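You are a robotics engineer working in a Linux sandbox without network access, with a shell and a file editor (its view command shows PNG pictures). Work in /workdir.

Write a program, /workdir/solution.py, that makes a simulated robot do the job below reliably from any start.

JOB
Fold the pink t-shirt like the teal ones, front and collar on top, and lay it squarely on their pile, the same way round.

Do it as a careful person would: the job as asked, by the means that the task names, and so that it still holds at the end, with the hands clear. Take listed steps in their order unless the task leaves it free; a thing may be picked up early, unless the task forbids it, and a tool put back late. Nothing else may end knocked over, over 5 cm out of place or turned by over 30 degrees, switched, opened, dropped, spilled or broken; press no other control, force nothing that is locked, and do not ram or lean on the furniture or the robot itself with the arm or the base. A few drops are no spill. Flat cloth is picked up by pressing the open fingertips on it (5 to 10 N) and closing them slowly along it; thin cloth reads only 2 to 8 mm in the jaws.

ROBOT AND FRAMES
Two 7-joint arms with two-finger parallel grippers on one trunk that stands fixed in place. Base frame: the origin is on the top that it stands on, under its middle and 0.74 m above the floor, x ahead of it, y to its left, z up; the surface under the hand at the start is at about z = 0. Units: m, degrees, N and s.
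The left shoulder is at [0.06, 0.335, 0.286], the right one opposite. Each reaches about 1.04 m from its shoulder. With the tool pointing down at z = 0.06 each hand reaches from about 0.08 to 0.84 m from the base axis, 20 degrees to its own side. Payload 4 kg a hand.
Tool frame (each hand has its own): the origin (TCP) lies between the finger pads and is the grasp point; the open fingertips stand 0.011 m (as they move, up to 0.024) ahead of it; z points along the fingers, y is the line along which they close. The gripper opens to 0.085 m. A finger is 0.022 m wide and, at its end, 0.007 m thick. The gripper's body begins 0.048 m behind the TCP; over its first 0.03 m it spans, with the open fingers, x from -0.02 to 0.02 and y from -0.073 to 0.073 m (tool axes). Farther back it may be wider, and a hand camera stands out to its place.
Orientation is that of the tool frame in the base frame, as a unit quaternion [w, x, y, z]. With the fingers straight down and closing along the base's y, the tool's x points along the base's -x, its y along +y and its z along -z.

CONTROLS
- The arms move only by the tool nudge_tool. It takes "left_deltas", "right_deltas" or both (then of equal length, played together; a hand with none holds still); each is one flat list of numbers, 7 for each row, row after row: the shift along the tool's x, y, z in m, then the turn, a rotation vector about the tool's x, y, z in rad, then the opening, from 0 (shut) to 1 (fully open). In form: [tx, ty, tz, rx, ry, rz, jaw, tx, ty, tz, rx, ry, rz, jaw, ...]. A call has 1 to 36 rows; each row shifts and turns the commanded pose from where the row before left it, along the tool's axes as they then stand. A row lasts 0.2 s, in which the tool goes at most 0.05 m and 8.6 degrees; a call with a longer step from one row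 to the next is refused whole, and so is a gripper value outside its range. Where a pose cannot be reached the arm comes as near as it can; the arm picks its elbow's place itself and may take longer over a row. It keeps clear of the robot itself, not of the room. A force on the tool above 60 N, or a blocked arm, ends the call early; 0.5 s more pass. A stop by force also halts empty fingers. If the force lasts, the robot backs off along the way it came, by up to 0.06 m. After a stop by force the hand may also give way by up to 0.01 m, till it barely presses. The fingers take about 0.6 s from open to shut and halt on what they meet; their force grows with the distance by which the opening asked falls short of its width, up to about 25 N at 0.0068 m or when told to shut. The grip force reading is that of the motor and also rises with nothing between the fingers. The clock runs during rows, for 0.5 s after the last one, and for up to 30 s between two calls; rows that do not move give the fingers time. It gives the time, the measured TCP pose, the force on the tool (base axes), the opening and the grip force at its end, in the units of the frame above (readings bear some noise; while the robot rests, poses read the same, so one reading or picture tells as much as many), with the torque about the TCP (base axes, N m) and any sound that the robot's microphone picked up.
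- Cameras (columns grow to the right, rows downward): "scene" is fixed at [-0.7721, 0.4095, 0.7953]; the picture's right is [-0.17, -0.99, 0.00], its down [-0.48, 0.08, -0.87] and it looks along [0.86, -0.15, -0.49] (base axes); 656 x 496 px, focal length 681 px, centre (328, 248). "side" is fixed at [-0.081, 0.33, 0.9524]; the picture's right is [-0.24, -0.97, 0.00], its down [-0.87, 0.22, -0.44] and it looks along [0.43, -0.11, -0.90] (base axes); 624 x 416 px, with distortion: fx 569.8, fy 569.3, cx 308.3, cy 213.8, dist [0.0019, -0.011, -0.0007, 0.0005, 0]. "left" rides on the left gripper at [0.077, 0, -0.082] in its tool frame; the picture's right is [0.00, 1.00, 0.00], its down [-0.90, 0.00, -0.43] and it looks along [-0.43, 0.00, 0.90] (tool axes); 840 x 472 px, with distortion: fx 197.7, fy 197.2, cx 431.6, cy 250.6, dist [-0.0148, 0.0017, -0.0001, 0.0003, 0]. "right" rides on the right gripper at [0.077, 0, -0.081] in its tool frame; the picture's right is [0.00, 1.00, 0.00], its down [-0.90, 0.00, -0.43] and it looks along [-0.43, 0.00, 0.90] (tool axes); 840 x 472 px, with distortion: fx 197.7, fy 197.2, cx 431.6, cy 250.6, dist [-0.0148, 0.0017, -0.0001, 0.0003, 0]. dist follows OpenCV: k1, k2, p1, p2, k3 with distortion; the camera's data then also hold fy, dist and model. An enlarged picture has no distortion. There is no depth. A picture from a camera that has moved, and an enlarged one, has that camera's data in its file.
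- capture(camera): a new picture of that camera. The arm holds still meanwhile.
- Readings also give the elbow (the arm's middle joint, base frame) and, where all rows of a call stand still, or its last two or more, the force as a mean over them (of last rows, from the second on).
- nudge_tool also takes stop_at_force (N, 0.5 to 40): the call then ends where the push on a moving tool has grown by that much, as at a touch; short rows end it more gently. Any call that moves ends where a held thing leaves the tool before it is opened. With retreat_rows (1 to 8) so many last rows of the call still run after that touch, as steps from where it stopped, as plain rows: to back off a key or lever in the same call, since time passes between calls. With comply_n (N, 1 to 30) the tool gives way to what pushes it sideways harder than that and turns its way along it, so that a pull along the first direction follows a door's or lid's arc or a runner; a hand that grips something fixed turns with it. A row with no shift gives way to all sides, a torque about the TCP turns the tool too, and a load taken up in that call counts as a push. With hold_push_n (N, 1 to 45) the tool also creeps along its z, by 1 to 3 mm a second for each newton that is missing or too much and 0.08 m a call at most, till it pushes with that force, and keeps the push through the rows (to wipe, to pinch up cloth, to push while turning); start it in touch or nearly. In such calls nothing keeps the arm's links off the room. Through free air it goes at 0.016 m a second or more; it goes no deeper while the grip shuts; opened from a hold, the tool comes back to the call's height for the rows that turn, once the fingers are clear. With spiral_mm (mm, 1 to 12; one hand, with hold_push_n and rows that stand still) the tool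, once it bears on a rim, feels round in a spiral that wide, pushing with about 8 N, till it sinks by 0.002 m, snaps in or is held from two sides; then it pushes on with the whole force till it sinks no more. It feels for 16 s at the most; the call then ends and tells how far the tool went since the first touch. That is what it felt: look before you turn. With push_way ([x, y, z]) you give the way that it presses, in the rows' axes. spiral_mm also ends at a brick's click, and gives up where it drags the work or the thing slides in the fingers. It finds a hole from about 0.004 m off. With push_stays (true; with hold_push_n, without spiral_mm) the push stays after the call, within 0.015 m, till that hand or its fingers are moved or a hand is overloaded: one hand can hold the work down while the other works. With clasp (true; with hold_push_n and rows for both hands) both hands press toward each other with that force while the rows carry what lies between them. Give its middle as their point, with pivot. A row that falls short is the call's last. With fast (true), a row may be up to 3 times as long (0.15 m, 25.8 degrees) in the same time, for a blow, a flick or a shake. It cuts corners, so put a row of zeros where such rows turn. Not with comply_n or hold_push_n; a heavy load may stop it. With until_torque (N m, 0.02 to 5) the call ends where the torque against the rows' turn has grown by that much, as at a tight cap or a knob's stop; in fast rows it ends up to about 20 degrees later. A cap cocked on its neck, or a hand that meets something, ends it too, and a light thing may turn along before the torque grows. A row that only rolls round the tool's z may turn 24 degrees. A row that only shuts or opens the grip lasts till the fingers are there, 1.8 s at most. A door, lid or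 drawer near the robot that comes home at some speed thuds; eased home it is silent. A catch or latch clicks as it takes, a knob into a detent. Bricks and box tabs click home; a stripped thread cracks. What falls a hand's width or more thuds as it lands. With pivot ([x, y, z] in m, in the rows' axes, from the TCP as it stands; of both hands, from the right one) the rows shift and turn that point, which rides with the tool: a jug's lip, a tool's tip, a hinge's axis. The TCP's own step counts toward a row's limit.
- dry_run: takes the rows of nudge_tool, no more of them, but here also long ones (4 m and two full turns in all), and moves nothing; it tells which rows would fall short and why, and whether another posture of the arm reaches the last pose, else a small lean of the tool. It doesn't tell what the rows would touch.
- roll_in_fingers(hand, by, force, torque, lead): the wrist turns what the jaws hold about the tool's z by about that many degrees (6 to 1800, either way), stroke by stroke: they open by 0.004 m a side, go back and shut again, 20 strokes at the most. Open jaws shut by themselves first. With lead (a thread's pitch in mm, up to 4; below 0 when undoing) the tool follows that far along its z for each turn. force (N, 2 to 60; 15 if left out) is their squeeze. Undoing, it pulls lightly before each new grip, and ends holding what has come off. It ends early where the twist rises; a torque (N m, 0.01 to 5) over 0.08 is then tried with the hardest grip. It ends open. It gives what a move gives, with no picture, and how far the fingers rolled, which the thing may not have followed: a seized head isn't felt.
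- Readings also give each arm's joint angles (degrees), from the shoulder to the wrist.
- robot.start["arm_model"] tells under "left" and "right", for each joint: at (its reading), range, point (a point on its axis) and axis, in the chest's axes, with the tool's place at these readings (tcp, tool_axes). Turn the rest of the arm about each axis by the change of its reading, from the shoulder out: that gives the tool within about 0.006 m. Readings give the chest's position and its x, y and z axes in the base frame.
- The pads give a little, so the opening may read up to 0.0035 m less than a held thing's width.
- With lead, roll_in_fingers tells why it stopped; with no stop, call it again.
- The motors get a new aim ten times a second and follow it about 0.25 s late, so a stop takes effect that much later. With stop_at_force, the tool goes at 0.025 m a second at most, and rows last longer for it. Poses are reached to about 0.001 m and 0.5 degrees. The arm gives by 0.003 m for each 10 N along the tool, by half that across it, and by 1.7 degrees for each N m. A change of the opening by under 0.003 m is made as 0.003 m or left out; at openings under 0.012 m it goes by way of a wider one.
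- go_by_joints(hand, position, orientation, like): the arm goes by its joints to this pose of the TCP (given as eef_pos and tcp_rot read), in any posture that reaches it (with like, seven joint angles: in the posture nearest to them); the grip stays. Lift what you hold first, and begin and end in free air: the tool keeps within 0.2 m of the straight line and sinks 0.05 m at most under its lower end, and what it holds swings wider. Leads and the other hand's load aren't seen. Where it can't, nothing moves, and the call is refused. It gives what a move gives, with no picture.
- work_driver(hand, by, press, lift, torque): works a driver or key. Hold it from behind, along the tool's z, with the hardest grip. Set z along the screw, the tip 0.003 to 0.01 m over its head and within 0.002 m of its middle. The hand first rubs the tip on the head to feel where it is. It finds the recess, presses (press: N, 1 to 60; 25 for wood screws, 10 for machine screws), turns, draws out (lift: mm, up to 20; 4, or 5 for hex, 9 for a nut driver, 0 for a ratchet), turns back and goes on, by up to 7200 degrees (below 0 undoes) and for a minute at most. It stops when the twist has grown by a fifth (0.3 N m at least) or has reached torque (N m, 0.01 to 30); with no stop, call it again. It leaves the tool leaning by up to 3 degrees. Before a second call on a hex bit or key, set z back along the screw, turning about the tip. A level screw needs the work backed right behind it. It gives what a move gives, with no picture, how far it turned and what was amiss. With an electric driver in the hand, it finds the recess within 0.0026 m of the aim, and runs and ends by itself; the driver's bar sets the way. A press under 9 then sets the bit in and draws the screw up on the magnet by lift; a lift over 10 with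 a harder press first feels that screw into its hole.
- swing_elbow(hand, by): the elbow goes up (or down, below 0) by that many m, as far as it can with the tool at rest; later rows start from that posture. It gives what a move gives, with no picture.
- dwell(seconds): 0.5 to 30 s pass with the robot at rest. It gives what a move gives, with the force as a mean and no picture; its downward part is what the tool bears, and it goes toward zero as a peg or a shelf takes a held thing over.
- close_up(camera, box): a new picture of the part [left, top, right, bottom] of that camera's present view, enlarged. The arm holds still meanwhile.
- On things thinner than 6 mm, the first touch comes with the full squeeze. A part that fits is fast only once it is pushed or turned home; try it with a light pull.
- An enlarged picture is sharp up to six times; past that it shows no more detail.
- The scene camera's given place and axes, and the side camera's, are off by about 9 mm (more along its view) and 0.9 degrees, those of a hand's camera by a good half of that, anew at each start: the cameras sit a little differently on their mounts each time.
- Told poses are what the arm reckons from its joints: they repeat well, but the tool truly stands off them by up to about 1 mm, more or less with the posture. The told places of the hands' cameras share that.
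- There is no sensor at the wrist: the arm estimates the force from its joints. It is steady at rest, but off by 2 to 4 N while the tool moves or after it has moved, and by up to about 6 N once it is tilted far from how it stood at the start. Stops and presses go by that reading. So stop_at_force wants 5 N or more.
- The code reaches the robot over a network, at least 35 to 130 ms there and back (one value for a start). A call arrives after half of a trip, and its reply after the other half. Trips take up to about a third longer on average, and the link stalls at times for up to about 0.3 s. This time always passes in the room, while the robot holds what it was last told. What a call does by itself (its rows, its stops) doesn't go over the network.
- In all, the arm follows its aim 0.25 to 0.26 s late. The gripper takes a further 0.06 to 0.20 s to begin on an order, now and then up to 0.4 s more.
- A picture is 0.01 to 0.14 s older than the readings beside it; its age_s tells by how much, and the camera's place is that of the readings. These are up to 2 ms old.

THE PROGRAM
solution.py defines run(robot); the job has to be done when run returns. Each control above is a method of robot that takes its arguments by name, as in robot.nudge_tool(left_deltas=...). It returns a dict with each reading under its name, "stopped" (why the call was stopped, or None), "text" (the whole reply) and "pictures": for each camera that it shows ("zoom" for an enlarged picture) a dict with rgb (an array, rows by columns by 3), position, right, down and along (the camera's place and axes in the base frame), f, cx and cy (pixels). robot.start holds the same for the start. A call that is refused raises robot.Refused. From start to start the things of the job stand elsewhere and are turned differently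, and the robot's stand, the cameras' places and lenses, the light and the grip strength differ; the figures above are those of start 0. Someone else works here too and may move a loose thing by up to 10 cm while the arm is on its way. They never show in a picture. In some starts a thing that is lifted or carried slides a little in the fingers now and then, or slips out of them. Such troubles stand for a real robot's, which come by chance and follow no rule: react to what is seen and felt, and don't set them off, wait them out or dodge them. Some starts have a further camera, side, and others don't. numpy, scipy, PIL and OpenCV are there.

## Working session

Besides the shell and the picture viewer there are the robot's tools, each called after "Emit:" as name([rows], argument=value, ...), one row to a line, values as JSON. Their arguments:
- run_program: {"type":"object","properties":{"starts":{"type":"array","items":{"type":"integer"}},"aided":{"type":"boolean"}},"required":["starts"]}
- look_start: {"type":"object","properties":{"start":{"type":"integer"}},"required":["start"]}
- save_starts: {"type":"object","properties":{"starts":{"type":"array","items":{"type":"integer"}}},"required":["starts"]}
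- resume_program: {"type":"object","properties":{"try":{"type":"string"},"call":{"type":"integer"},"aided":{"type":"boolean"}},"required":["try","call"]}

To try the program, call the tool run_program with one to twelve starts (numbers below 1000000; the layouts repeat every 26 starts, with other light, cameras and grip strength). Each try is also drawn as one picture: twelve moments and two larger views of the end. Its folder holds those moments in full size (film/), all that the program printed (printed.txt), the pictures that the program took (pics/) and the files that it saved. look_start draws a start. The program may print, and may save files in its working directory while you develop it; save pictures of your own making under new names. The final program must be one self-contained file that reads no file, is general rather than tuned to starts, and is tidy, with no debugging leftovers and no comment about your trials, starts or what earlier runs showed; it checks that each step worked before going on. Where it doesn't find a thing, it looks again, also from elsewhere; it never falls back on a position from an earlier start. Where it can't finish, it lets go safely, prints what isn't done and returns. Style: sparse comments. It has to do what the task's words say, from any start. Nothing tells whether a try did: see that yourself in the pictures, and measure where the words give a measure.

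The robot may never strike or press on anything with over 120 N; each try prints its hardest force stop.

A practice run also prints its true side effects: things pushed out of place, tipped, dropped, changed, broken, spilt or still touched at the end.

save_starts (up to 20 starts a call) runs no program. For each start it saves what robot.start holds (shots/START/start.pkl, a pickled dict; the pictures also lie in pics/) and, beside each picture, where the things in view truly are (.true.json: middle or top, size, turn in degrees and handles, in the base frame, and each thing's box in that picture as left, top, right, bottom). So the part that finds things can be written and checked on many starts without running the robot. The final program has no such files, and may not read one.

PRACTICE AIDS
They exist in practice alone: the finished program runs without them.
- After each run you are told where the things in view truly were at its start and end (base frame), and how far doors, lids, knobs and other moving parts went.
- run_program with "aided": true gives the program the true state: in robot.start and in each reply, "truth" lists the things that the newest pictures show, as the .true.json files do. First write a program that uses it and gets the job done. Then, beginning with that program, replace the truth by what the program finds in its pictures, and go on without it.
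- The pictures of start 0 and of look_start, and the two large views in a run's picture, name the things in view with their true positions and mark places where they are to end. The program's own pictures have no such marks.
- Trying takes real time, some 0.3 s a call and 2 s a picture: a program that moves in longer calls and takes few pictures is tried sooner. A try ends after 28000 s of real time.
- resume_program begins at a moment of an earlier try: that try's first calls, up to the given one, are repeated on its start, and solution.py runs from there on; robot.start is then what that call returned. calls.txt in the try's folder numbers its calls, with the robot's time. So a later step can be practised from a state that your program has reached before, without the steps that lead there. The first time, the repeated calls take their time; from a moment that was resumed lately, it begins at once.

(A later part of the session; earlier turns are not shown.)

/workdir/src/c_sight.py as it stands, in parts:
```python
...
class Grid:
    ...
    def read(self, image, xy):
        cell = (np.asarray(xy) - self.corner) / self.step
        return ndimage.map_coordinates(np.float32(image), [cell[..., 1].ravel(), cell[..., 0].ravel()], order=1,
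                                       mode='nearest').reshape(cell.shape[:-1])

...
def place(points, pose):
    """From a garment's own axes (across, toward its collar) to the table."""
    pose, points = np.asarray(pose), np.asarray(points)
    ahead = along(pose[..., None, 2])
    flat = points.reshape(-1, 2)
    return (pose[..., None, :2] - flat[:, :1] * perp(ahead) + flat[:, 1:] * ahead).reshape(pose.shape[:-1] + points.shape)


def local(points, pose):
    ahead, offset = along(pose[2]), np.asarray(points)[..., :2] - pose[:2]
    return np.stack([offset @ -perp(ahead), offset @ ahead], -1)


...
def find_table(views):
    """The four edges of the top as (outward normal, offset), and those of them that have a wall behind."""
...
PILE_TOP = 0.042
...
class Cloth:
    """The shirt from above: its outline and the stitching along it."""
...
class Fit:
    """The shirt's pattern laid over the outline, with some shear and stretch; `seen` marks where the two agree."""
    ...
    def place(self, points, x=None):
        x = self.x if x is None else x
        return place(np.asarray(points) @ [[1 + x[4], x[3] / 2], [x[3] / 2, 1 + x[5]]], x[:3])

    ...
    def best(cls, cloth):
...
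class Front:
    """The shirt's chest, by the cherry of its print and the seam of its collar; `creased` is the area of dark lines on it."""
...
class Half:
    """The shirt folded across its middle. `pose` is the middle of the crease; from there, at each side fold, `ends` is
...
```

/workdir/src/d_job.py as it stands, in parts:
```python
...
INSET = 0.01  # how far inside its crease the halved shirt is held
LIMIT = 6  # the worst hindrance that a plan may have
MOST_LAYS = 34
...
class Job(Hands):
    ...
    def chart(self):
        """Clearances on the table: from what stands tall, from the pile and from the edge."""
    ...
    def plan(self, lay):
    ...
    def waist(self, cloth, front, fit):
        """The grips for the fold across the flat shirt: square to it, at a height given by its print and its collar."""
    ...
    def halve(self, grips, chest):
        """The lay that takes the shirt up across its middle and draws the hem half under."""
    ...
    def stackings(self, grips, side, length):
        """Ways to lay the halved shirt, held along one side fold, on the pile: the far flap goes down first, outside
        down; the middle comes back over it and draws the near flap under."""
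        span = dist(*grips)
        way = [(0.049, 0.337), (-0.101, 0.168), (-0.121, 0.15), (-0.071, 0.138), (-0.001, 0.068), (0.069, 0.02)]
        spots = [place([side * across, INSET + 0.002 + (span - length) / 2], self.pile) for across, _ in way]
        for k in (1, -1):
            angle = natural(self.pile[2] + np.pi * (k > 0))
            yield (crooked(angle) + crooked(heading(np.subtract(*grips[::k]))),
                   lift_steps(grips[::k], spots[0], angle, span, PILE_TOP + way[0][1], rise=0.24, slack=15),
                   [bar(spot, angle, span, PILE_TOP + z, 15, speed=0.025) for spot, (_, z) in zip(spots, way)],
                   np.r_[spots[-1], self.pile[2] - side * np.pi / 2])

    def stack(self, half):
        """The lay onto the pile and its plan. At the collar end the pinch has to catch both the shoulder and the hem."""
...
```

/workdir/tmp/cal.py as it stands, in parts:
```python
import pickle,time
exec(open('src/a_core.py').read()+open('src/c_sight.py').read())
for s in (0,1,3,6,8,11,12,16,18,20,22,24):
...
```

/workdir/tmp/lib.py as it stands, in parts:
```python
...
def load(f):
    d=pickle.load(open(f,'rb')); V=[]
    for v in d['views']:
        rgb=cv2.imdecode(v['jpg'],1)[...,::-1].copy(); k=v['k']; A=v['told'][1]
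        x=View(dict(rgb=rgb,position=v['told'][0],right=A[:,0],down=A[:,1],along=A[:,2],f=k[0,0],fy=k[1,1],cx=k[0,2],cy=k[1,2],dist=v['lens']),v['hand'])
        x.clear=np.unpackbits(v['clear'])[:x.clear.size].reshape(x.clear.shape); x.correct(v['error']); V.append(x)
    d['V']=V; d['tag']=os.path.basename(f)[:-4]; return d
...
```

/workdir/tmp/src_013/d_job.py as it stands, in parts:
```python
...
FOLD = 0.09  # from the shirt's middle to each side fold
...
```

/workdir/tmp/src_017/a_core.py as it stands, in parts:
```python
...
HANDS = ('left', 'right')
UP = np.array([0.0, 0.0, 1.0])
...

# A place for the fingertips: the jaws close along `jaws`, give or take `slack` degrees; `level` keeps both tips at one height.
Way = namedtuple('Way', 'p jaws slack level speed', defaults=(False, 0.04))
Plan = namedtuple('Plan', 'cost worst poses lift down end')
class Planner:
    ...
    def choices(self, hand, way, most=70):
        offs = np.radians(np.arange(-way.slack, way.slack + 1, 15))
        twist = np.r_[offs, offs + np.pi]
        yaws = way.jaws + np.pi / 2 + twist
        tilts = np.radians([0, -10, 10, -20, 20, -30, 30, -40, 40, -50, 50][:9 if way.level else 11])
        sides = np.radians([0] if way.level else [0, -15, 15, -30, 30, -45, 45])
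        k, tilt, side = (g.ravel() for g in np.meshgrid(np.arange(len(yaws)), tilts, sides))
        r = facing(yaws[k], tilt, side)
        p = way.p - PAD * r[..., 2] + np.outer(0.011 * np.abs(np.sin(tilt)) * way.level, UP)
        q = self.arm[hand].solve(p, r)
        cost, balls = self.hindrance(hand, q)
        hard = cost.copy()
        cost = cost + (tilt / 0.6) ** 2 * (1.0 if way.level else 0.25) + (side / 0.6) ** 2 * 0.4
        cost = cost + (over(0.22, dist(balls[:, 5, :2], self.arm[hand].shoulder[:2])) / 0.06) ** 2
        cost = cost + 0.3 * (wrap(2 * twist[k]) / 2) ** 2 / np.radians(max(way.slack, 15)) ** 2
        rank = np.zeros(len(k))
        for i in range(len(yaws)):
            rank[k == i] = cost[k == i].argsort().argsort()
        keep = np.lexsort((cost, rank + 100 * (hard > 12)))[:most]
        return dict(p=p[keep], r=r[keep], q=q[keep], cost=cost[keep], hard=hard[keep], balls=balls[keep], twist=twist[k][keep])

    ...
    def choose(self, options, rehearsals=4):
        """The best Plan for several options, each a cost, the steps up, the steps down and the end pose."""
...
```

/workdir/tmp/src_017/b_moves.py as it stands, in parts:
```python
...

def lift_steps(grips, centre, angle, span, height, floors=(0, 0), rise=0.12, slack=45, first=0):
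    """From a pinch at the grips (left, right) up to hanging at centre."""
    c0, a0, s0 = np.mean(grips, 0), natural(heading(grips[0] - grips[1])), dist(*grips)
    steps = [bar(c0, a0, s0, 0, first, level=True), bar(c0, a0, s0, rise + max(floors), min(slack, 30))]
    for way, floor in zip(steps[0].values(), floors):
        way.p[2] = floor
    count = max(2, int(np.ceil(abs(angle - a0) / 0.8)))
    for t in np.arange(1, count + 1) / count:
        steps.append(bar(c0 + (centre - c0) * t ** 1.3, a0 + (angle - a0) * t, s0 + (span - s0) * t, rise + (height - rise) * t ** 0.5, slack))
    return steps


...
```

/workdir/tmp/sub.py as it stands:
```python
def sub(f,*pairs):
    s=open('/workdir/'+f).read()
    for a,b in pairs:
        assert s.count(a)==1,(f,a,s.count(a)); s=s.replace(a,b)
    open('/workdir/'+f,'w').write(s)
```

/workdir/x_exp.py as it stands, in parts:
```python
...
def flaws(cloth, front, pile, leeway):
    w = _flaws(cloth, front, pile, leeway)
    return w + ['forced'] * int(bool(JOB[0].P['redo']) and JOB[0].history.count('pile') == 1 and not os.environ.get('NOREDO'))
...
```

```bash
cd /workdir; cat > tmp/an2.py <<'EOF'
exec(open('/workdir/tmp/lib.py').read())
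import re,ast
np.set_printoptions(suppress=True,linewidth=200)
def rec(l):
    m=re.search(r'\| o (\[.*?\]) tip (\[\[.*?\]\]) F',l); return np.array(ast.literal_eval(m[1])),np.array(ast.literal_eval(m[2]))
class L:
    start=pickle.load(open(glob.glob('/workdir/shots/0/start.pkl')[0],'rb'))
for run in sys.argv[1:]:
  for D in sorted(glob.glob(f'/workdir/runs/{run}_start*')):
    if not os.path.exists(D+'/log.txt'): continue
    Ls=[l for l in open(D+'/log.txt') if l[0]=='[']; piles=sorted(glob.glob(D+'/k*_pile.pkl')); n=0
    for i,l in enumerate(Ls):
        if ' pile plan ' not in l: continue
        nx=lambda w:next(x for x in Ls[i:] if x.split()[1]==w)
        if n>=len(piles): continue
        f=piles[n]; n+=1; k=int(os.path.basename(f)[1:3]); hf=[x for x in sorted(glob.glob(D+'/k*_half.pkl')) if int(os.path.basename(x)[1:3])<k][-1]
        d=load(hf); c=Cloth(d['V'],d['spot'],d['edges']); h=Half(c,Front(c))
        if not h.found: print(D,'nohalf'); continue
        o,t=rec(nx('pinched')); o2,_=rec(nx('stretched'))
        g=local(t,h.pose); cr=g[:,1].argmin(); e=load(f); c2=Cloth(e['V'],e['spot'],e['edges'],PILE_TOP+0.012); fr=Front(c2); w=flaws(c2,fr,e["pile"],.75)
        job=Job(L); job.pile=e['pile']; job.edges=e['edges']; lay,plan=job.stack(h)
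        tl=[int(round(np.degrees(np.arccos(-plan.poses[H][0]['r'][2,2])))) for H in HANDS]
        te=[int(round(np.degrees(np.arccos(-plan.poses[H][-1]['r'][2,2])))) for H in HANDS]
        print(D[-12:],int(D.split('start')[1])%26,'crease z',t[cr,2],'tilt',tl[cr],te[cr],o[cr],o2[cr],'| collar z',t[1-cr,2],'tilt',tl[1-cr],te[1-cr],o[1-cr],o2[1-cr],'| plan',round(plan.cost,1),round(plan.worst,1),'logged',l.split()[3],flaws.last[4:].round(2),flush=True)
EOF
ls shots | head -3; time python3 tmp/an2.py 017 018
```

```text
0
1
10
017_start157 1 crease z 0.01 tilt 20 15 4.8 3.8 | collar z 0.011 tilt 40 36 4.8 4.5 | plan 14.2 0.7 logged 14.063 [0.45 0.23 0.29 0.48 0.   0.52 0.  ]
017_start158 2 crease z 0.008 tilt 0 15 6.1 4.7 | collar z 0.006 tilt 0 18 6.1 5.1 | plan 8.6 0.0 logged 8.595 [0.23 0.24 0.62 0.65 0.   0.41 0.  ]
017_start160 4 crease z 0.006 tilt 10 31 7.0 6.2 | collar z 0.008 tilt 10 10 6.6 6.2 | plan 7.6 0.0 logged 7.61 [0.19 0.03 0.37 0.44 0.   0.33 0.  ]
017_start161 5 crease z 0.006 tilt 0 31 6.0 5.6 | collar z 0.006 tilt 0 25 6.0 4.8 | plan 9.5 0.1 logged 9.321 [0.39 0.37 0.22 0.37 0.   0.36 0.  ]
017_start163 7 crease z 0.006 tilt 0 10 4.9 4.3 | collar z 0.007 tilt 0 18 8.7 8.1 | plan 9.0 0.2 logged 9.592 [0.5  0.   0.44 0.46 0.   0.47 0.  ]
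017_start165 9 crease z 0.006 tilt 0 10 4.8 4.8 | collar z 0.007 tilt 0 18 7.1 6.7 | plan 4.9 0.0 logged 5.201 [0.42 0.28 0.36 0.46 0.   0.45 0.  ]
017_start168 12 crease z 0.008 tilt 10 25 6.8 6.4 | collar z 0.008 tilt 10 10 6.4 6.0 | plan 7.4 0.2 logged 7.543 [0.3  0.12 0.4  0.46 0.   0.55 0.  ]
017_start170 14 crease z 0.007 tilt 10 10 5.7 3.3 | collar z 0.006 tilt 0 18 7.2 6.9 | plan 7.1 0.0 logged 7.108 [0.14 0.16 0.27 0.38 0.   0.5  0.  ]
017_start178 22 crease z 0.006 tilt 10 0 6.5 6.1 | collar z 0.008 tilt 10 0 6.5 6.1 | plan 4.4 0.0 logged 4.719 [0.41 0.37 0.39 0.63 0.   0.22 0.66]
017_start181 25 crease z 0.008 tilt 10 25 6.0 5.3 | collar z 0.007 tilt 10 10 6.4 6.0 | plan 8.0 0.5 logged 8.425 [0.32 0.35 0.3  0.51 0.   0.55 0.  ]
018_start182 0 crease z 0.007 tilt 10 20 8.0 7.0 | collar z 0.007 tilt 10 20 6.1 4.5 | plan 8.6 0.1 logged 9.078 [0.38 0.34 0.26 0.47 0.   0.21 0.  ]
018_start183 1 crease z 0.005 tilt 10 10 7.7 6.5 | collar z 0.006 tilt 0 10 5.9 5.3 | plan 9.3 0.1 logged 9.308 [0.28 0.14 0.54 0.7  0.   0.59 0.  ]
018_start185 3 crease z 0.007 tilt 10 10 4.9 4.9 | collar z 0.007 tilt 10 10 7.6 6.8 | plan 5.8 0.0 logged 5.807 [0.22 0.27 0.35 0.41 0.   0.51 0.  ]
018_start186 4 crease z 0.006 tilt 10 31 6.7 6.4 | collar z 0.007 tilt 10 10 8.1 7.2 | plan 7.8 0.0 logged 7.782 [0.31 0.21 0.34 0.45 0.   0.36 0.  ]
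018_start186 4 crease z 0.006 tilt 0 30 6.7 5.5 | collar z 0.005 tilt 0 18 6.4 4.1 | plan 11.3 0.0 logged 11.345 [0.24 0.35 0.27 0.46 0.   0.48 0.  ]
018_start188 6 crease z 0.006 tilt 0 10 6.8 6.0 | collar z 0.006 tilt 0 18 7.2 6.4 | plan 5.2 0.0 logged 7.13 [0.25 0.26 0.46 0.44 0.   0.4  0.  ]
018_start188 6 crease z 0.006 tilt 0 10 6.8 5.2 | collar z 0.006 tilt 0 18 6.0 6.0 | plan 5.5 0.0 logged 7.492 [0.29 0.28 0.24 0.38 0.   0.17 0.  ]
018_start190 8 crease z 0.01 tilt 20 20 7.3 6.3 | collar z 0.01 tilt 40 18 4.6 3.8 | plan 12.0 1.5 logged 15.943 [0.29 0.12 0.45 0.6  0.   0.42 0.02]
018_start190 8 crease z 0.009 tilt 20 10 5.9 4.9 | collar z 0.009 tilt 30 18 3.5 3.2 | plan 15.8 1.8 logged 15.825 [0.93 0.57 1.06 0.83 0.   0.41 0.04]
018_start191 9 crease z 0.006 tilt 0 10 8.0 7.2 | collar z 0.006 tilt 0 18 7.6 7.2 | plan 5.0 0.0 logged 5.946 [0.21 0.41 0.33 0.47 0.   0.29 0.  ]
018_start193 11 crease z 0.007 tilt 0 0 5.6 4.3 | collar z 0.007 tilt 10 0 6.7 6.0 | plan 6.1 0.0 logged 6.166 [0.19 0.34 0.2  0.35 0.   0.4  0.  ]
018_start194 12 crease z 0.008 tilt 10 25 6.5 4.7 | collar z 0.007 tilt 10 10 4.7 4.7 | plan 9.7 0.3 logged 9.659 [0.44 0.54 0.84 0.8  0.   0.48 0.  ]
018_start194 12 crease z 0.006 tilt 0 25 6.1 4.7 | collar z 0.007 tilt 0 20 6.5 6.5 | plan 9.4 0.3 logged 9.395 [0.6  0.4  0.55 0.56 0.   0.42 0.  ]
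018_start197 15 crease z 0.006 tilt 0 10 7.6 6.8 | collar z 0.006 tilt 0 10 7.6 6.8 | plan 4.6 0.0 logged 5.17 [0.36 0.37 0.37 0.42 0.   0.23 0.  ]
018_start200 18 crease z 0.008 tilt 10 0 6.5 5.9 | collar z 0.007 tilt 10 0 6.5 5.3 | plan 5.5 0.0 logged 5.517 [0.28 0.19 0.36 0.48 0.   0.63 0.  ]
018_start203 21 crease z 0.007 tilt 10 10 6.7 6.3 | collar z 0.006 tilt 0 18 6.7 6.3 | plan 5.5 0.0 logged 5.871 [0.34 0.21 0.44 0.52 0.   0.39 0.  ]
real	0m20.000s
user	0m18.978s
sys	0m1.578s
```

```bash
cd /workdir; cp -r src tmp/src_018; cat tmp/sub.py; python3 - <<'EOF'
exec(open('/workdir/tmp/sub.py').read())
sub('src/a_core.py',
 ("# A place for the fingertips: the jaws close along `jaws`, give or take `slack` degrees; `level` keeps both tips at one height.\nWay = namedtuple('Way', 'p jaws slack level speed', defaults=(False, 0.04))",
  "# A place for the fingertips. The jaws close along `jaws`, give or take `slack` degrees.\n# A `level` above 0 keeps both tips at one height and tells how much an upright hand is worth.\nWay = namedtuple('Way', 'p jaws slack level speed', defaults=(0, 0.04))"),
 ("np.abs(np.sin(tilt)) * way.level, UP)", "np.abs(np.sin(tilt)) * bool(way.level), UP)"),
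 ("(1.0 if way.level else 0.25)", "(way.level or 0.25)"))
sub('src/b_moves.py',
 ("rise=0.12, slack=45, first=0):", "rise=0.12, slack=45, first=0, level=1):"),
 ("first, level=True)", "first, level=level)"))
sub('src/d_job.py', ("rise=0.24, slack=15),", "rise=0.24, slack=15, level=UPRIGHT),"), ("LIMIT = 6 ", "UPRIGHT = 5\nLIMIT = 6 "))
EOF
cat > tmp/an3.py <<'EOF'
exec(open('/workdir/tmp/lib.py').read())
np.set_printoptions(suppress=True,linewidth=200)
class L:
    start=pickle.load(open(glob.glob('/workdir/shots/0/start.pkl')[0],'rb'))
for D in sys.argv[1:]:
    D='/workdir/runs/'+D; fs=sorted(glob.glob(D+'/k*.pkl')); first=load(fs[0])
    for i,f in enumerate(fs):
        if not f.endswith('_half.pkl'): continue
        d=load(fs[i-1]); c=Cloth(d['V'],d['spot'],d['edges']); fr=Front(c); fit=Fit.best(c)
        for UPRIGHT in (1,5,10):
            job=Job(L); job.edges,job.planner.walls=find_table(first['V']); job.pile=d['pile']; job.chart()
            lay=job.halve(job.waist(c,fr,fit),fit.place([0,0.1])); plan=job.plan(lay)
            folds = [0, 0.0175] - np.array([[[FOLD, INSET], [FOLD, 0.193]], [[-FOLD, INSET], [-FOLD, 0.193]]])
            p=job.planner.choose([o for side,fold in zip((1,-1),folds) for o in job.stackings(place(fold,plan.end),side,0.22)])
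            tl=[int(round(np.degrees(np.arccos(-p.poses[H][0]['r'][2,2])))) for H in HANDS]
            print(f[14:],int(D.split('start')[1])%26,UPRIGHT,'half',round(plan.cost,1),round(plan.worst,1),plan.end.round(2),'pile',round(p.cost,1),round(p.worst,1),tl,flush=True)
EOF
time python3 tmp/an3.py 018_start190 017_start157 018_start194 018_start193 018_start188
```

```text
def sub(f,*pairs):
    s=open('/workdir/'+f).read()
    for a,b in pairs:
        assert s.count(a)==1,(f,a,s.count(a)); s=s.replace(a,b)
    open('/workdir/'+f,'w').write(s)
018_start190/k06_half.pkl 8 1 half 16.6 0.5 [ 0.18 -0.26  3.67] pile 18.4 6.7 [40, 30]
018_start190/k06_half.pkl 8 5 half 16.7 0.8 [ 0.24 -0.28  4.45] pile 7.4 1.8 [0, 0]
018_start190/k06_half.pkl 8 10 half 16.7 0.8 [ 0.24 -0.28  4.45] pile 7.4 1.8 [0, 0]
018_start190/k15_half.pkl 8 1 half 19.4 0.3 [ 0.18 -0.26  3.4 ] pile 13.4 1.9 [40, 20]
018_start190/k15_half.pkl 8 5 half 23.4 0.4 [ 0.22 -0.3   4.19] pile 11.0 3.9 [10, 10]
018_start190/k15_half.pkl 8 10 half 23.8 0.4 [ 0.22 -0.3   4.19] pile 11.8 3.9 [10, 10]
017_start157/k06_half.pkl 1 1 half 10.8 0.8 [ 0.24 -0.28  4.45] pile 9.6 0.1 [10, 10]
017_start157/k06_half.pkl 1 5 half 11.5 0.1 [0.22 0.   2.09] pile 9.6 0.1 [10, 0]
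017_start157/k06_half.pkl 1 10 half 11.7 0.0 [ 0.38 -0.14  5.76] pile 8.3 0.1 [0, 0]
018_start194/k06_half.pkl 12 1 half 7.2 0.0 [0.24 0.24 2.09] pile 10.1 0.5 [10, 10]
018_start194/k06_half.pkl 12 5 half 7.5 0.0 [0.28 0.24 1.83] pile 10.2 0.5 [0, 0]
018_start194/k06_half.pkl 12 10 half 7.5 0.0 [0.28 0.24 1.83] pile 10.2 0.5 [0, 0]
018_start194/k15_half.pkl 12 1 half 7.0 0.0 [0.28 0.18 1.83] pile 9.4 0.3 [0, 0]
018_start194/k15_half.pkl 12 5 half 7.0 0.0 [0.28 0.18 1.83] pile 9.4 0.3 [0, 0]
018_start194/k15_half.pkl 12 10 half 7.0 0.0 [0.28 0.18 1.83] pile 9.4 0.3 [0, 0]
018_start193/k12_half.pkl 11 1 half 8.2 0.0 [0.12 0.02 3.14] pile 6.1 0.0 [10, 0]
018_start193/k12_half.pkl 11 5 half 8.2 0.0 [0.12 0.02 3.14] pile 6.3 0.0 [0, 0]
018_start193/k12_half.pkl 11 10 half 8.2 0.0 [0.12 0.02 3.14] pile 6.3 0.0 [0, 0]
018_start188/k06_half.pkl 6 1 half 11.0 0.1 [ 0.28 -0.3   4.45] pile 7.6 0.3 [0, 0]
018_start188/k06_half.pkl 6 5 half 11.0 0.1 [ 0.28 -0.3   4.45] pile 7.6 0.3 [0, 0]
018_start188/k06_half.pkl 6 10 half 11.0 0.1 [ 0.28 -0.3   4.45] pile 7.6 0.3 [0, 0]
018_start188/k13_half.pkl 6 1 half 9.6 0.0 [ 0.28 -0.3   4.45] pile 7.1 0.3 [0, 0]
018_start188/k13_half.pkl 6 5 half 9.6 0.0 [ 0.28 -0.3   4.45] pile 7.1 0.3 [0, 0]
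018_start188/k13_half.pkl 6 10 half 9.6 0.0 [ 0.28 -0.3   4.45] pile 7.1 0.3 [0, 0]
real	2m1.881s
user	1m54.003s
sys	0m8.321s
```

```bash
cd /workdir; sed -n 1,382p src/c_sight.py
```

```text
# ---------------------------------------------------------------- cameras

def disc(radius):
    return cv2.getStructuringElement(cv2.MORPH_ELLIPSE, (2 * radius + 1,) * 2)


def opened(mask, radius):
    return cv2.morphologyEx(np.uint8(mask), cv2.MORPH_OPEN, disc(radius)) > 0


def closed(mask, radius):
    return cv2.morphologyEx(np.uint8(mask), cv2.MORPH_CLOSE, disc(radius)) > 0


def blur(image, sigma):
    return cv2.GaussianBlur(np.float32(image), (0, 0), sigma)


def largest(mask):
    labels, count = ndimage.label(mask)
    return labels == 1 + np.bincount(labels.ravel())[1:].argmax() if count else mask


class View:
    """A hand camera's picture as brightness and two colour ratios, each against the table top's."""

    def __init__(self, picture, hand, balls=()):
        self.hand, self.rgb = hand, np.asarray(picture['rgb'])
        self.told = np.array(picture['position']), np.array([picture[k] for k in ('right', 'down', 'along')]).T
        self.eye, self.axes = self.told
        self.k = np.array([[picture['f'], 0, picture['cx']], [0, picture.get('fy', picture['f']), picture['cy']], [0, 0, 1]])
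        self.lens = np.array(picture.get('dist', np.zeros(5)), float)
        self.clear = np.ones(self.rgb.shape[:2], np.uint8)
        self.clear[max(0, int(self.k[1, 2] + 0.15 * self.k[1, 1])):] = 0
        for *centre, radius in balls:
            sight = np.subtract(centre, self.eye)
            if sight @ self.axes[:, 2] > 0.06:
                rim = along(np.arange(12) * np.pi / 6) @ np.linalg.svd(sight[None])[2][1:] * radius + centre
                cv2.fillConvexPoly(self.clear, np.int32(np.clip(self.pixels(rim), -2000, 3000)).T.copy(), 0)
        r, g, b = np.moveaxis(np.log(blur(self.rgb, 0.6) + 4), -1, 0)
        grey = (np.abs(r - g) < 0.22) & (np.abs(b - g) < 0.28) & (self.clear > 0) & (self.rgb.max(-1) < 250)
        self.tone = np.dstack([(r + g + b) / 3, r - g, b - g])
        if grey.sum() > 500:
            self.tone -= np.median(self.tone[grey & (g >= np.percentile(g[grey], 65))], 0)

    def correct(self, error):
        self.eye, self.axes = self.told[0] + self.told[1] @ error[:3], self.told[1] @ turned(error[3:])

    def rays(self, pixels):
        flat = cv2.undistortPoints(np.asarray(pixels, float).reshape(-1, 1, 2), self.k, self.lens)[:, 0]
        return unit(np.c_[flat, np.ones(len(flat))])

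    def pixels(self, points):
        ray = (points - self.eye) @ self.axes
        x, y = (ray[..., k] / np.maximum(ray[..., 2], 1e-3) for k in (0, 1))
        k1, k2, p1, p2, _ = self.lens
        rr = x * x + y * y
        gain = np.where(rr < 7, 1 + k1 * rr + k2 * rr * rr, 9)
        x, y = x * gain + 2 * p1 * x * y + p2 * (rr + 2 * x * x), y * gain + p1 * (rr + 2 * y * y) + 2 * p2 * x * y
        return np.float32(self.k[0, 0] * x + self.k[0, 2]), np.float32(self.k[1, 1] * y + self.k[1, 2])

    def above(self, xy, z):
        """Brightness, redness and blueness at these places on a level plane, and which of them are in sight."""
        u, v = self.pixels(np.dstack([xy, np.zeros(xy.shape[:2]) + z]))
        tone = cv2.remap(self.tone, u, v, cv2.INTER_LINEAR, borderMode=cv2.BORDER_REPLICATE)
        return (*np.moveaxis(tone, -1, 0), cv2.remap(self.clear, u, v, cv2.INTER_NEAREST) > 0)


class Grid:
    """A square map; columns run along x, rows along y."""

    def __init__(self, centre, reach, step):
        self.step, self.corner = step, np.asarray(centre, float)[:2] - reach
        ticks = np.arange(int(2 * reach / step) + 1) * step
        self.xy = self.corner + np.dstack(np.meshgrid(ticks, ticks))

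    def read(self, image, xy):
        cell = (np.asarray(xy) - self.corner) / self.step
        return ndimage.map_coordinates(np.float32(image), [cell[..., 1].ravel(), cell[..., 0].ravel()], order=1,
                                       mode='nearest').reshape(cell.shape[:-1])

    def pick(self, image, xy):
        cell = np.clip((xy - self.corner) / self.step + 0.5, 0, len(image) - 1).astype(int)
        return image[cell[..., 1], cell[..., 0]]

    def depth(self, mask):
        """How far each cell lies inside the mask; below 0 outside."""
        inside, outside = (cv2.distanceTransform(np.uint8(m), cv2.DIST_L2, 5) for m in (mask, ~mask))
        return np.clip(np.where(mask, inside - 0.5, 0.5 - outside) * self.step, -2, 2)

    def draw(self, polygon):
        return cv2.fillPoly(np.zeros(self.xy.shape[:2], np.uint8), [np.int32((polygon - self.corner) / self.step * 16)], 1, shift=4) > 0


def is_pink(light, red, blue):
    return (red > 0.25) & (blue > 0.14 * red) & (blue < 0.6 * red + 0.05) & (light > -2.2)


def is_teal(light, red, blue):
    return (red < -0.3) & (np.abs(blue) < 0.25)


def is_print(light, red, blue):
    return (red > 0.3) & (blue > -0.4 * red) & (blue < 0.05 * red) & (light > -2)


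def is_cherry(light, red, blue):
    return (red > 0.8) & (blue > 0)


def is_top(light, red, blue):
    return (np.abs(red) < 0.08) & (np.abs(blue) < 0.08) & (light > -1.1)


def shared_features(views):
    """For each two of the views, the rays to the spots that both show."""
    sift, found, pairs = cv2.SIFT_create(2000, contrastThreshold=0.008), [], []
    for view in views:
        grey = np.uint8(np.sqrt(cv2.cvtColor(view.rgb, cv2.COLOR_RGB2GRAY) / 255) * 255)
        keys, marks = sift.detectAndCompute(grey, view.clear)
        if len(keys) > 10:
            found.append((view, view.rays([k.pt for k in keys]), marks))
    for (a, ra, ma), (b, rb, mb) in itertools.combinations(found, 2):
        if dist(a.told[0], b.told[0]) > 0.05:
            matches = cv2.BFMatcher().knnMatch(ma, mb, k=2)
            i, j = np.array([(m.queryIdx, m.trainIdx) for m, n in matches if m.distance < 0.8 * n.distance], int).reshape(-1, 2).T
            pairs.append((a, b, ra[i], rb[j]))
    return pairs


def mount_errors(pairs):
    """How each camera sits off its told place: rays to one spot have to meet."""
    def misses(x):
        out = []
        for a, b, ra, rb in pairs:
            for view in (a, b):
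                view.correct(x.reshape(2, 6)[HANDS.index(view.hand)])
            base, ra, rb = unit(b.eye - a.eye), ra @ a.axes.T, rb @ b.axes.T
            na, nb = np.cross(base, ra), np.cross(base, rb)
            out.append((na * rb).sum(1) / np.sqrt((na * na).sum(1) + (nb * nb).sum(1) + 1e-9))
        return out

    x, spread = np.zeros(12), np.tile([0.003] * 3 + [0.005] * 3, 2)
    for limit, noise in ((0.035, 0.008), (0.012, 0.004), (0.005, 0.003)):
        pairs = [(a, b, ra[abs(m) < limit], rb[abs(m) < limit]) for (a, b, ra, rb), m in zip(pairs, misses(x))]
        x = optimize.least_squares(lambda x: np.concatenate([np.arcsinh(m / noise) for m in misses(x)] + [x / spread]), x, x_scale=spread).x
    return dict(zip(HANDS, x.reshape(2, 6)))


# ---------------------------------------------------------------- the table and the pile

def place(points, pose):
    """From a garment's own axes (across, toward its collar) to the table."""
    pose, points = np.asarray(pose), np.asarray(points)
    ahead = along(pose[..., None, 2])
    flat = points.reshape(-1, 2)
    return (pose[..., None, :2] - flat[:, :1] * perp(ahead) + flat[:, 1:] * ahead).reshape(pose.shape[:-1] + points.shape)


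def local(points, pose):
    ahead, offset = along(pose[2]), np.asarray(points)[..., :2] - pose[:2]
    return np.stack([offset @ -perp(ahead), offset @ ahead], -1)


def votes(views, grid, z, test):
    """In what share of the views each cell passes the test, and in how many it is seen."""
    yes = seen = 0
    for view in views:
        *tone, clear = view.above(grid.xy, z)
        yes, seen = yes + (test(*tone) & clear), seen + clear
    return yes / np.maximum(seen, 1), seen


def find_table(views):
    """The four edges of the top as (outward normal, offset), and those of them that have a wall behind."""
    grid = Grid((0.2, 0), 1.0, 0.004)

    def bare(light, red, blue):
        crack = light < cv2.morphologyEx(light, cv2.MORPH_CLOSE, disc(3)) - 0.22
        cloth = cv2.dilate(np.uint8(is_pink(light, red, blue) | is_teal(light, red, blue)), disc(4)) > 0
        return is_top(light, red, blue) & ~crack | cloth

    share, seen = votes(views, grid, 0, bare)
    on, off = share > 0.6, (share <= 0.6) & (seen > 0)
    solid = opened(on, 4)
    rim = grid.xy[off & (cv2.dilate(np.uint8(solid), disc(1)) > 0)]
    seed = np.array([0.15, 0])

    def support(angle):
        normal = along(angle)
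        points = rim[grid.read(solid, rim - 0.02 * normal) > 0.5]
        counts = np.histogram(points @ normal - seed @ normal, np.arange(0.1, 1.1, grid.step))[0]
        return np.convolve(counts, [1, 1, 1], 'same') * grid.step

    angle = max(np.radians(np.arange(0, 90, 0.5)), key=lambda a: sum(support(a + k * np.pi / 2).max() for k in range(4)))
    floor = votes(views, grid, 0, lambda light, red, blue: blue < -0.3)[0] > 0.5
    edges = []
    for k in range(4):
        normal, lengths = along(angle + k * np.pi / 2), support(angle + k * np.pi / 2)
        first = np.argmax(lengths >= min(0.2, lengths.max()))
        edges.append((normal, seed @ normal + 0.1 + grid.step * (first + lengths[first:first + 4].argmax())))
    beyond = [grid.xy @ normal - offset for normal, offset in edges]
    walls = []
    for k, edge in enumerate(edges):
        band = (beyond[k] > 0.04) & (beyond[k] < 0.3) & (beyond[k - 1] < 0) & (beyond[(k + 1) % 4] < 0) & (seen > 0)
        if band.sum() < 200 or floor[band].mean() < 0.1 and on[band].mean() < 0.5:
            walls.append(edge)
    return edges, walls


def mirrored(half):
    half = np.array(half, float)
    return np.vstack([half, half[-2:0:-1] * [-1, 1]])


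def outline(polygon, spacing):
    """Evenly spaced points round a polygon that runs anticlockwise, their outward normals and their sides' numbers."""
    points, normals, sides = [], [], []
    for k, (a, b) in enumerate(zip(polygon, np.roll(polygon, -1, 0))):
        count = max(1, round(dist(a, b) / spacing))
        points += [a + (b - a) * (i + 0.5) / count for i in range(count)]
        normals += [-perp(unit(b - a))] * count
        sides += [min(k, len(polygon) - 1 - k)] * count
    return np.array(points), np.array(normals), np.array(sides)


# Patterns, from the middle of the bottom edge round the right side to the neck.
FOLDED = mirrored([[0, -0.11], [0.082, -0.106], [0.09, -0.01], [0.09, 0.086], [0.062, 0.096], [0.05, 0.107], [0.025, 0.097], [0, 0.095]])
SHIRT = mirrored([[0, -0.212], [0.158, -0.212], [0.158, 0.032], [0.195, 0.021], [0.24, 0.095], [0.125, 0.172], [0.06, 0.198],
                  [0.047, 0.212], [0.025, 0.202], [0, 0.2]])
HEM, SEAM, UNDERARM, CUFF, SLEEVE, SHOULDER, COLLAR = range(7)
PRINT = np.array([-0.003, -0.017])  # the middle of the cupcake's dark part
CHERRY = np.array([-0.003, 0.063])
NECKLINE = outline(mirrored([[0, 0.1455], [0.013, 0.147], [0.025, 0.151], [0.04, 0.164], [0.052, 0.183], [0.057, 0.198], [0, 0.2]]), 0.004)[0]
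NECKLINE = NECKLINE[NECKLINE[:, 1] < 0.195]
FOLD = 0.09  # from the shirt's middle to each side fold
PILE_TOP = 0.042
PILE_SIZE = np.array([0.189, 0.229])


def find_pile(views, edges):
    """The pose of the top teal shirt, by how much its outline misses the pattern, and how much worse another way round fits."""
    grid = Grid((0.25, 0), 0.8, 0.002)
    (top, seen), (foot, _) = (votes(views, grid, z, is_teal) for z in (PILE_TOP - 0.006, 0.012))
    mask = largest(opened((top > 0.9) & (foot > 0.9) & (margin(edges, grid.xy) > -0.03), 2))
    if mask.sum() * grid.step ** 2 < 0.015:
        return None, 1.0, 0.0
    depth, points = grid.depth(ndimage.binary_fill_holes(mask)), outline(FOLDED, 0.006)[0]
    known = grid.depth((seen > 0) & ~opened(votes(views, grid, PILE_TOP, is_pink)[0] > 0, 2)) > 0.008
    centre, _, turn = cv2.minAreaRect(np.float32(grid.xy[mask]))

    def misses(x):
        spots = place(points, x[:3])
        return np.r_[np.where(grid.read(known, spots) > 0.5, grid.read(depth, spots) - x[3], 0.002), 3 * x[3]]

    fits = [optimize.least_squares(misses, [*centre, np.radians(turn + 90 * k), 0], loss='soft_l1', f_scale=0.004, x_scale=[1, 1, 10, 1])
            for k in range(4)]
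    best, second = sorted(fits, key=lambda fit: fit.cost)[:2]
    return best.x[:3], np.sqrt(np.mean(best.fun ** 2)) + over(abs(best.x[3]), 0.004), second.cost / best.cost


def margin(edges, xy):
    return np.min([offset - xy @ normal for normal, offset in edges], 0)


# ---------------------------------------------------------------- the shirt

def shirt_mask(views, grid, z):
    """The cells that every view shows as shirt, and those of them that show its print."""
    hits, marks, seen = 0, 0, 0
    for view in views:
        light, red, blue, clear = view.above(grid.xy, z)
        pink, brown = opened(is_pink(light, red, blue), 1), opened(is_print(light, red, blue), 2)
        cream = opened((blur(red - blue, 1) > 0.08) & (red < 0.3) & (light > -0.9), 2) & (grid.depth(brown) > -0.06)
        round_cherry = pink & (grid.depth(largest(opened(is_cherry(light, red, blue), 2))) > -0.088)
        if round_cherry.any():
            cream |= grid.draw(cv2.convexHull(np.float32(grid.xy[round_cherry]))[:, 0])
        hits = hits + (ndimage.binary_fill_holes(closed(pink | brown | cream, 1)) & clear)
        marks, seen = marks + (brown & clear), seen + clear
    return (hits == seen) & (seen > 0), (marks == seen) & (seen > 0), seen


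class Cloth:
    """The shirt from above: its outline and the stitching along it."""

    def __init__(self, views, centre, edges, floor=0.0, reach=0.36):
        self.views, self.floor, self.grid = views, floor, Grid(centre, reach, 0.002)
        grid = self.grid
        mask, marks, seen = shirt_mask(views, grid, floor + 0.004)
        self.mask = largest(opened(mask & (margin(edges, grid.xy) > -0.06), 1))
        self.area = self.mask.sum() * grid.step ** 2
        self.found = self.area > 0.004
        if not self.found:
            return
        self.cells = grid.xy[self.mask]
        self.centre = self.cells.mean(0)
        self.print = grid.xy[marks & self.mask]
        self.footing = np.minimum(grid.depth(self.mask), margin(edges, grid.xy) - 0.004)
        contour = max(cv2.findContours(np.uint8(self.mask), cv2.RETR_EXTERNAL, cv2.CHAIN_APPROX_NONE)[0], key=len)[::-1, 0]
        path = ndimage.gaussian_filter1d(grid.corner + contour * grid.step, 1.5, axis=0, mode='wrap')
        length = np.r_[0, np.cumsum(dist(path[1:], path[:-1]))]
        self.rim = np.stack([np.interp(np.arange(0, length[-1], 0.004), length, path[:, k]) for k in (0, 1)], -1)
        self.normals = -perp(unit(np.roll(self.rim, -3, 0) - np.roll(self.rim, 3, 0)))
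        self.hidden = grid.read(np.pad(seen[1:-1, 1:-1] == 0, 1, constant_values=True), self.rim + 0.006 * self.normals) > 0.2
        self.stitched = self.stitching()

    def stitching(self):
        """How clearly a dark line runs along the rim, a finger's width inside it."""
        inward, aside = np.arange(0.003, 0.0235, 0.001), np.arange(-0.012, 0.0125, 0.002)
        xy = self.rim[:, None, None] - inward[:, None, None] * self.normals[:, None, None] + aside[:, None] * perp(self.normals)[:, None, None]
        total = count = 0
        for view in self.views:
            light, _, _, clear = view.above(xy.reshape(len(xy), -1, 2), self.floor + 0.004)
            profile = light.reshape(xy.shape[:-1]).mean(-1)
            dip = np.minimum(profile[:, :-8], profile[:, 8:]) - profile[:, 4:-4]
            total, count = total + dip.max(1) * clear.all(1), count + clear.all(1)
        return total / np.maximum(count, 1)

    def grip(self, target, jaws, width, firm=0.0):
        """The place nearest to the target at which both fingertips stand on the cloth; `firm` resists a shift along the jaws."""
        spots = self.cells[np.argsort(dist(self.cells, target))[:1500]]
        pads = place([[a, b * width / 2] for a in (-0.009, 0.009) for b in (-1, 1)], [0, 0, jaws])
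        short = over(0.003, self.grid.read(self.footing, spots[:, None] + pads)).max(1)
        return spots[np.argmin(dist(spots, target) + 2.5 * short + firm * np.abs((spots - target) @ along(jaws)))]

    def tips(self):
        """The corners that stand out of the outline, each with how much it looks like a free end of the shirt."""
        filled = self.grid.read(cv2.filter2D(np.float32(self.mask), -1, disc(20) / disc(20).sum()), self.rim)
        found = []
        for k in np.flatnonzero((filled == ndimage.minimum_filter1d(filled, 15, mode='wrap')) & (filled < 0.44) & ~self.hidden):
            inward = unit(self.cells[dist(self.cells, self.rim[k]) < 0.04].mean(0) - self.rim[k])
            stitched = np.mean(np.roll(self.stitched, 6 - k)[:13] > 0.025)
            found.append((self.rim[k] + 0.016 * inward, 0.15 * (0.44 - filled[k]) + 0.04 * min(stitched, 0.35)))
        return found


class Fit:
    """The shirt's pattern laid over the outline, with some shear and stretch; `seen` marks where the two agree."""
    points, normals, parts = outline(SHIRT, 0.012)
    weights = np.where((parts > SEAM) & (parts < SHOULDER), 0.4, 1.0) * np.where(parts >= COLLAR, 1.5, 1)

    def __init__(self, cloth, pose):
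        self.cloth, self.x = cloth, np.r_[pose, 0, 0, 0]
        for reach in (0.025, 0.018, 0.012, 0.01):
            near, seen = self.match(reach)
            target, normal, points = cloth.rim[near[seen]], cloth.normals[near[seen]], self.points[seen]
            weight = self.weights[seen, None] / 0.012
            prior = np.diag(1 / np.array([0.05, 0.05, 0.3, 0.1, 0.04, 0.03]))
            slopes = np.stack([((self.place(points, self.x + 1e-4 * e) - self.place(points)) * normal).sum(1) / 1e-4 for e in np.eye(6)], 1)
            misses = ((target - self.place(points)) * normal).sum(1, keepdims=True)
            step = np.linalg.lstsq(np.vstack([slopes * weight, prior]), np.r_[(misses * weight)[:, 0], 0, 0, 0, -prior[3:, 3:] @ self.x[3:]], rcond=None)
            self.x = self.x + step[0]
        self.near, self.seen = self.match(0.011)
        self.stitched = self.seen & (cloth.stitched[self.near] > 0.025)
        inside = cloth.grid.draw(self.place(SHIRT))
        self.stray = (cloth.mask & (cloth.grid.depth(inside) < -0.012)).sum() * cloth.grid.step ** 2
        self.cover = (cloth.mask & inside).sum() / max(inside.sum(), 1)
        worth = self.weights * np.where(self.parts == HEM, np.where(self.stitched, 1.6, 0.2), 1) \
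            * np.where((self.parts == SEAM) & self.stitched, 0.3, 1)
        self.score = 0.012 * worth[self.seen].sum() - 18 * self.stray
        self.pose = self.x[:3]

    def place(self, points, x=None):
        x = self.x if x is None else x
        return place(np.asarray(points) @ [[1 + x[4], x[3] / 2], [x[3] / 2, 1 + x[5]]], x[:3])

    def match(self, reach):
        spots = self.place(self.points)
        agree = place(self.normals, [0, 0, self.x[2]]) @ self.cloth.normals.T
        apart = dist(spots[:, None], self.cloth.rim) + (agree < 0.86) + self.cloth.hidden
        return apart.argmin(1), apart.min(1) < reach

    def share(self, flags, part, side=0, near=None, reach=0.05):
        """How much of a part of the pattern, on one side or near a point, is flagged."""
        chosen = (self.parts == part) & (self.points[:, 0] * side >= 0)
        if near is not None:
            chosen &= dist(self.points, near) < reach
        return flags[chosen].mean()

    @classmethod
```

```bash
cd /workdir; cat mock/sim.py; cat mock/all.sh
```

```text
"""Runs solution.py against the kinematic mock with drawn pictures and scripted cloth."""
import sys,os,pickle,time; sys.path[:0]=['/workdir','/workdir/mock']
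import numpy as np, cv2, mockbot, solution as S
cv2.setNumThreads(1)
W,X=pickle.load(open('/workdir/mock/world.pkl','rb')); NOISE=S.blur(np.random.default_rng(1).normal(size=(600,600)),1.5)
class M(mockbot.Mock):
    def __init__(s,n):
        super().__init__(n); s.w=W[n%26]; s.cloth=1; s.face=int(os.environ.get('FACE',1)); s.shirt=('heap',s.w['heap'],1,0.01); s.mount={}
        for h in S.HANDS:
            p,R=s.arm[h].fk(s.q[h])[:2]; c=s.start['pictures'][h]; s.mount[h]=R.T@(c['position']-p),R.T@np.array([c['right'],c['down'],c['along']]).T
        s.start['pictures']={h:s.start['pictures'][h] for h in S.HANDS}
    def moved(s,jaws,o):
        for h,j in jaws.items(): s.open[h]=max(j*0.085,0.004)
    def render(s,h,f,cx,cy):
        p,R=s.arm[h].fk(s.q[h])[:2]; eye=p+R@s.mount[h][0]; A=R@s.mount[h][1]; u,v=np.meshgrid(np.arange(840),np.arange(472))
        d=np.dstack([(u-cx)/f,(v-cy)/f,u*0+1])@A.T; hit=lambda z:eye[:2]+d[...,:2]*((z-eye[2])/np.minimum(d[...,2],-1e-3))[...,None]
        xy=hit(0); im=np.zeros((472,840,3))+[90,45,15]; im[xy@s.w['wall'][0]>s.w['wall'][1]]=[130,108,108]; im[S.margin(s.w['edges'],xy)>0]=170
        im*=(1+0.2*cv2.remap(NOISE,*np.float32((xy[...,0]*300+300,xy[...,1]*300+300)),1))[...,None]
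        for name,pose,m,z in sorted([('teal',s.w['pile'],1,0.012),('teal',s.w['pile'],1,0.024),('teal',s.w['pile'],1,0.036),s.shirt],key=lambda t:t[3]):
            l=np.float32((S.local(hit(z),pose)*[m,1]+0.45)*1000); k=cv2.remap(np.uint8(X[name][1]),l[...,0],l[...,1],0)>0; im[k]=cv2.remap(X[name][0],l[...,0],l[...,1],1)[k]
        return dict(rgb=np.uint8(im.clip(0,255)),position=eye.tolist(),right=A[:,0].tolist(),down=A[:,1].tolist(),along=A[:,2].tolist(),f=f,cx=cx,cy=cy)
    def capture(s,camera):
        c=s.start['pictures'][camera]; return dict(s.reading(),pictures={camera:s.render(camera,c['f'],c['cx'],c['cy'])})
    def close_up(s,camera,box):
        assert 0<=box[0]<box[2]<=840 and 0<=box[1]<box[3]<=472 and all(type(b) is int for b in box)
        c=s.start['pictures'][camera]; k=min(840/(box[2]-box[0]),472/(box[3]-box[1]))
        return dict(s.reading(),pictures={'zoom':s.render(camera,c['f']*k,420+(c['cx']-(box[0]+box[2])/2)*k,236+(c['cy']-(box[1]+box[3])/2)*k)})
def effect(job,lay,pose,before):
    m=job.link; name,old,mir,z=m.shirt; tips=np.array([job.mock_end[h][:2] for h in S.HANDS]); grips=np.array([before[h][:2] for h in S.HANDS])
    if lay.name=='ends': m.shirt=('cuffs' if m.face else 'cuffsback',pose,1,0.006); return
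    if 'pile' in lay.name: m.shirt=('folded',m.w['pile'],1,0.056); return
    if lay.name=='half': m.shirt=('halved',np.r_[S.place([0,0.0175],pose),pose[2]+np.pi],1,0.006); return
    lay.start=S.frame(lay.grips,lay.inside); flip=np.sign(S.local(grips[0],lay.start)[0])!=np.sign(S.local(tips[0],pose)[0])
    if 'cuffs' in name: old=np.r_[S.place([0,-0.09],old),old[2]]
    pts=S.local(S.place(np.array([[0,0],[0,1.]]),old),lay.start)
    a,b=S.place(pts*[-1 if flip else 1,1]+[0,lay.width/2],pose); front=(name in('flat','cuffs'))!=flip
    m.shirt=('flat' if front else 'back',np.r_[a,S.heading(b-a)],1,0.004)
perform,let_go=S.Job.perform,S.Job.let_go
def p2(job,lay,plan):
    ok=perform(job,lay,plan)
    if ok: effect(job,lay,plan.end,{h:plan[2][h][0]['p'] for h in S.HANDS})
    m=job.link; g=S.Grid((0.25,0),0.7,0.004); im=np.zeros(g.xy.shape[:2]+(3,),np.uint8)+60; im[g.xy@m.w['wall'][0]>m.w['wall'][1]]=(90,90,140); im[S.margin(m.w['edges'],g.xy)>0]=200
    im[g.draw(S.place(S.FOLDED,m.w['pile']))]=(120,130,20); l=np.float32((S.local(g.xy,m.shirt[1])+0.45)*1000); k=cv2.remap(np.uint8(X[m.shirt[0]][1]),l[...,0],l[...,1],0)>0; im[k]=cv2.remap(X[m.shirt[0]][0],l[...,0],l[...,1],1)[k][:,::-1]
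    for c,r in (((0.06,0.335),0.047),((0.06,-0.335),0.047),((0.01,0),0.05)): im[S.dist(g.xy,c)<r]=255
    for h,c in zip(S.HANDS,((0,0,255),(255,0,0))):
        P=np.int32((np.array([x['p'][:2]+S.PAD*x['r'][:2,2] for x in plan[2][h]])-g.corner)/g.step); cv2.polylines(im,[P],False,c); cv2.circle(im,tuple(map(int,P[0])),3,c)
    im=np.ascontiguousarray(np.swapaxes(im,0,1)[::-1,::-1])[60:290]; cv2.putText(im,f'{os.getcwd().split("start")[-1]} {lay.name} {plan[1]:.1f}',(2,14),0,.5,(0,255,255)); cv2.imwrite(f'p{job.count:02d}.png',im)
    if plan[1]>4 and os.environ.get('DBG'):
        poses=plan[2]; P=job.planner; rows=S.lines({h:(poses[h][0]['p'],poses[h][0]['r']) for h in S.HANDS},poses,pace=0.06,swing=0.25); B=[]; np.set_printoptions(linewidth=200,suppress=True)
        for h in S.HANDS:
            q=P.arm[h].solve(*(np.array(x) for x in zip(*rows[h]))); a=P.arm[h].drift(rows[h],poses[h][0]['q']); e=P.arm[h].links(a)[2]; c,b=P.hindrance(h,a,.3); B.append(b); k=c.argmax()
            print(lay.name,h,c.round(0).astype(int),'worst',np.degrees(a[k]).round(),'usual',np.degrees(q[k]).round(),'elbow',e[k].round(2),'p',rows[h][k][0].round(2),'strain',P.arm[h].strain(a[k],.3).round(1))
        print('gap',(S.gap(B[0],S.RADII,B[1],S.RADII)*1000).astype(int))
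    return ok
def l2(job,*a,**k): job.mock_end={h:job.tip(h) for h in S.HANDS}; return let_go(job,*a,**k)
S.Job.perform,S.Job.let_go=p2,l2
if __name__=='__main__':
  for n in map(int,sys.argv[1:]):
    d=f'/workdir/tmp/mk/start{n}'; os.system(f'rm -rf {d}; mkdir -p {d}'); os.chdir(d); m=M(n); t=time.time(); S.run(m)
    print(n,'robot',round(m.t),'real',round(time.time()-t),' '.join((lambda w:f'{w[1]}:{float(w[3]):.0f}/{float(w[4]):.1f}' if w[2]=='plan' else '('+' '.join(w[1:4])+')')(l.split()) for l in open('log.txt') if ' plan ' in l or 'SHORT' in l or 'NOROUTE' in l or 'REFUSED' in l or 'result' in l or ' option ' in l and (l.split()[3]=='None' or float(l.split()[3])>6)),flush=True)
export OMP_NUM_THREADS=1
python3 /workdir/mock/sim.py 0 2 4 6 8 10 12 14 16 18 20 22 24 > /workdir/tmp/a.txt 2>&1 &
python3 /workdir/mock/sim.py 1 3 5 7 9 11 13 15 17 19 21 23 25 > /workdir/tmp/b.txt 2>&1; wait
cat /workdir/tmp/a.txt /workdir/tmp/b.txt | grep -v '^done' | cut -c1-260
```

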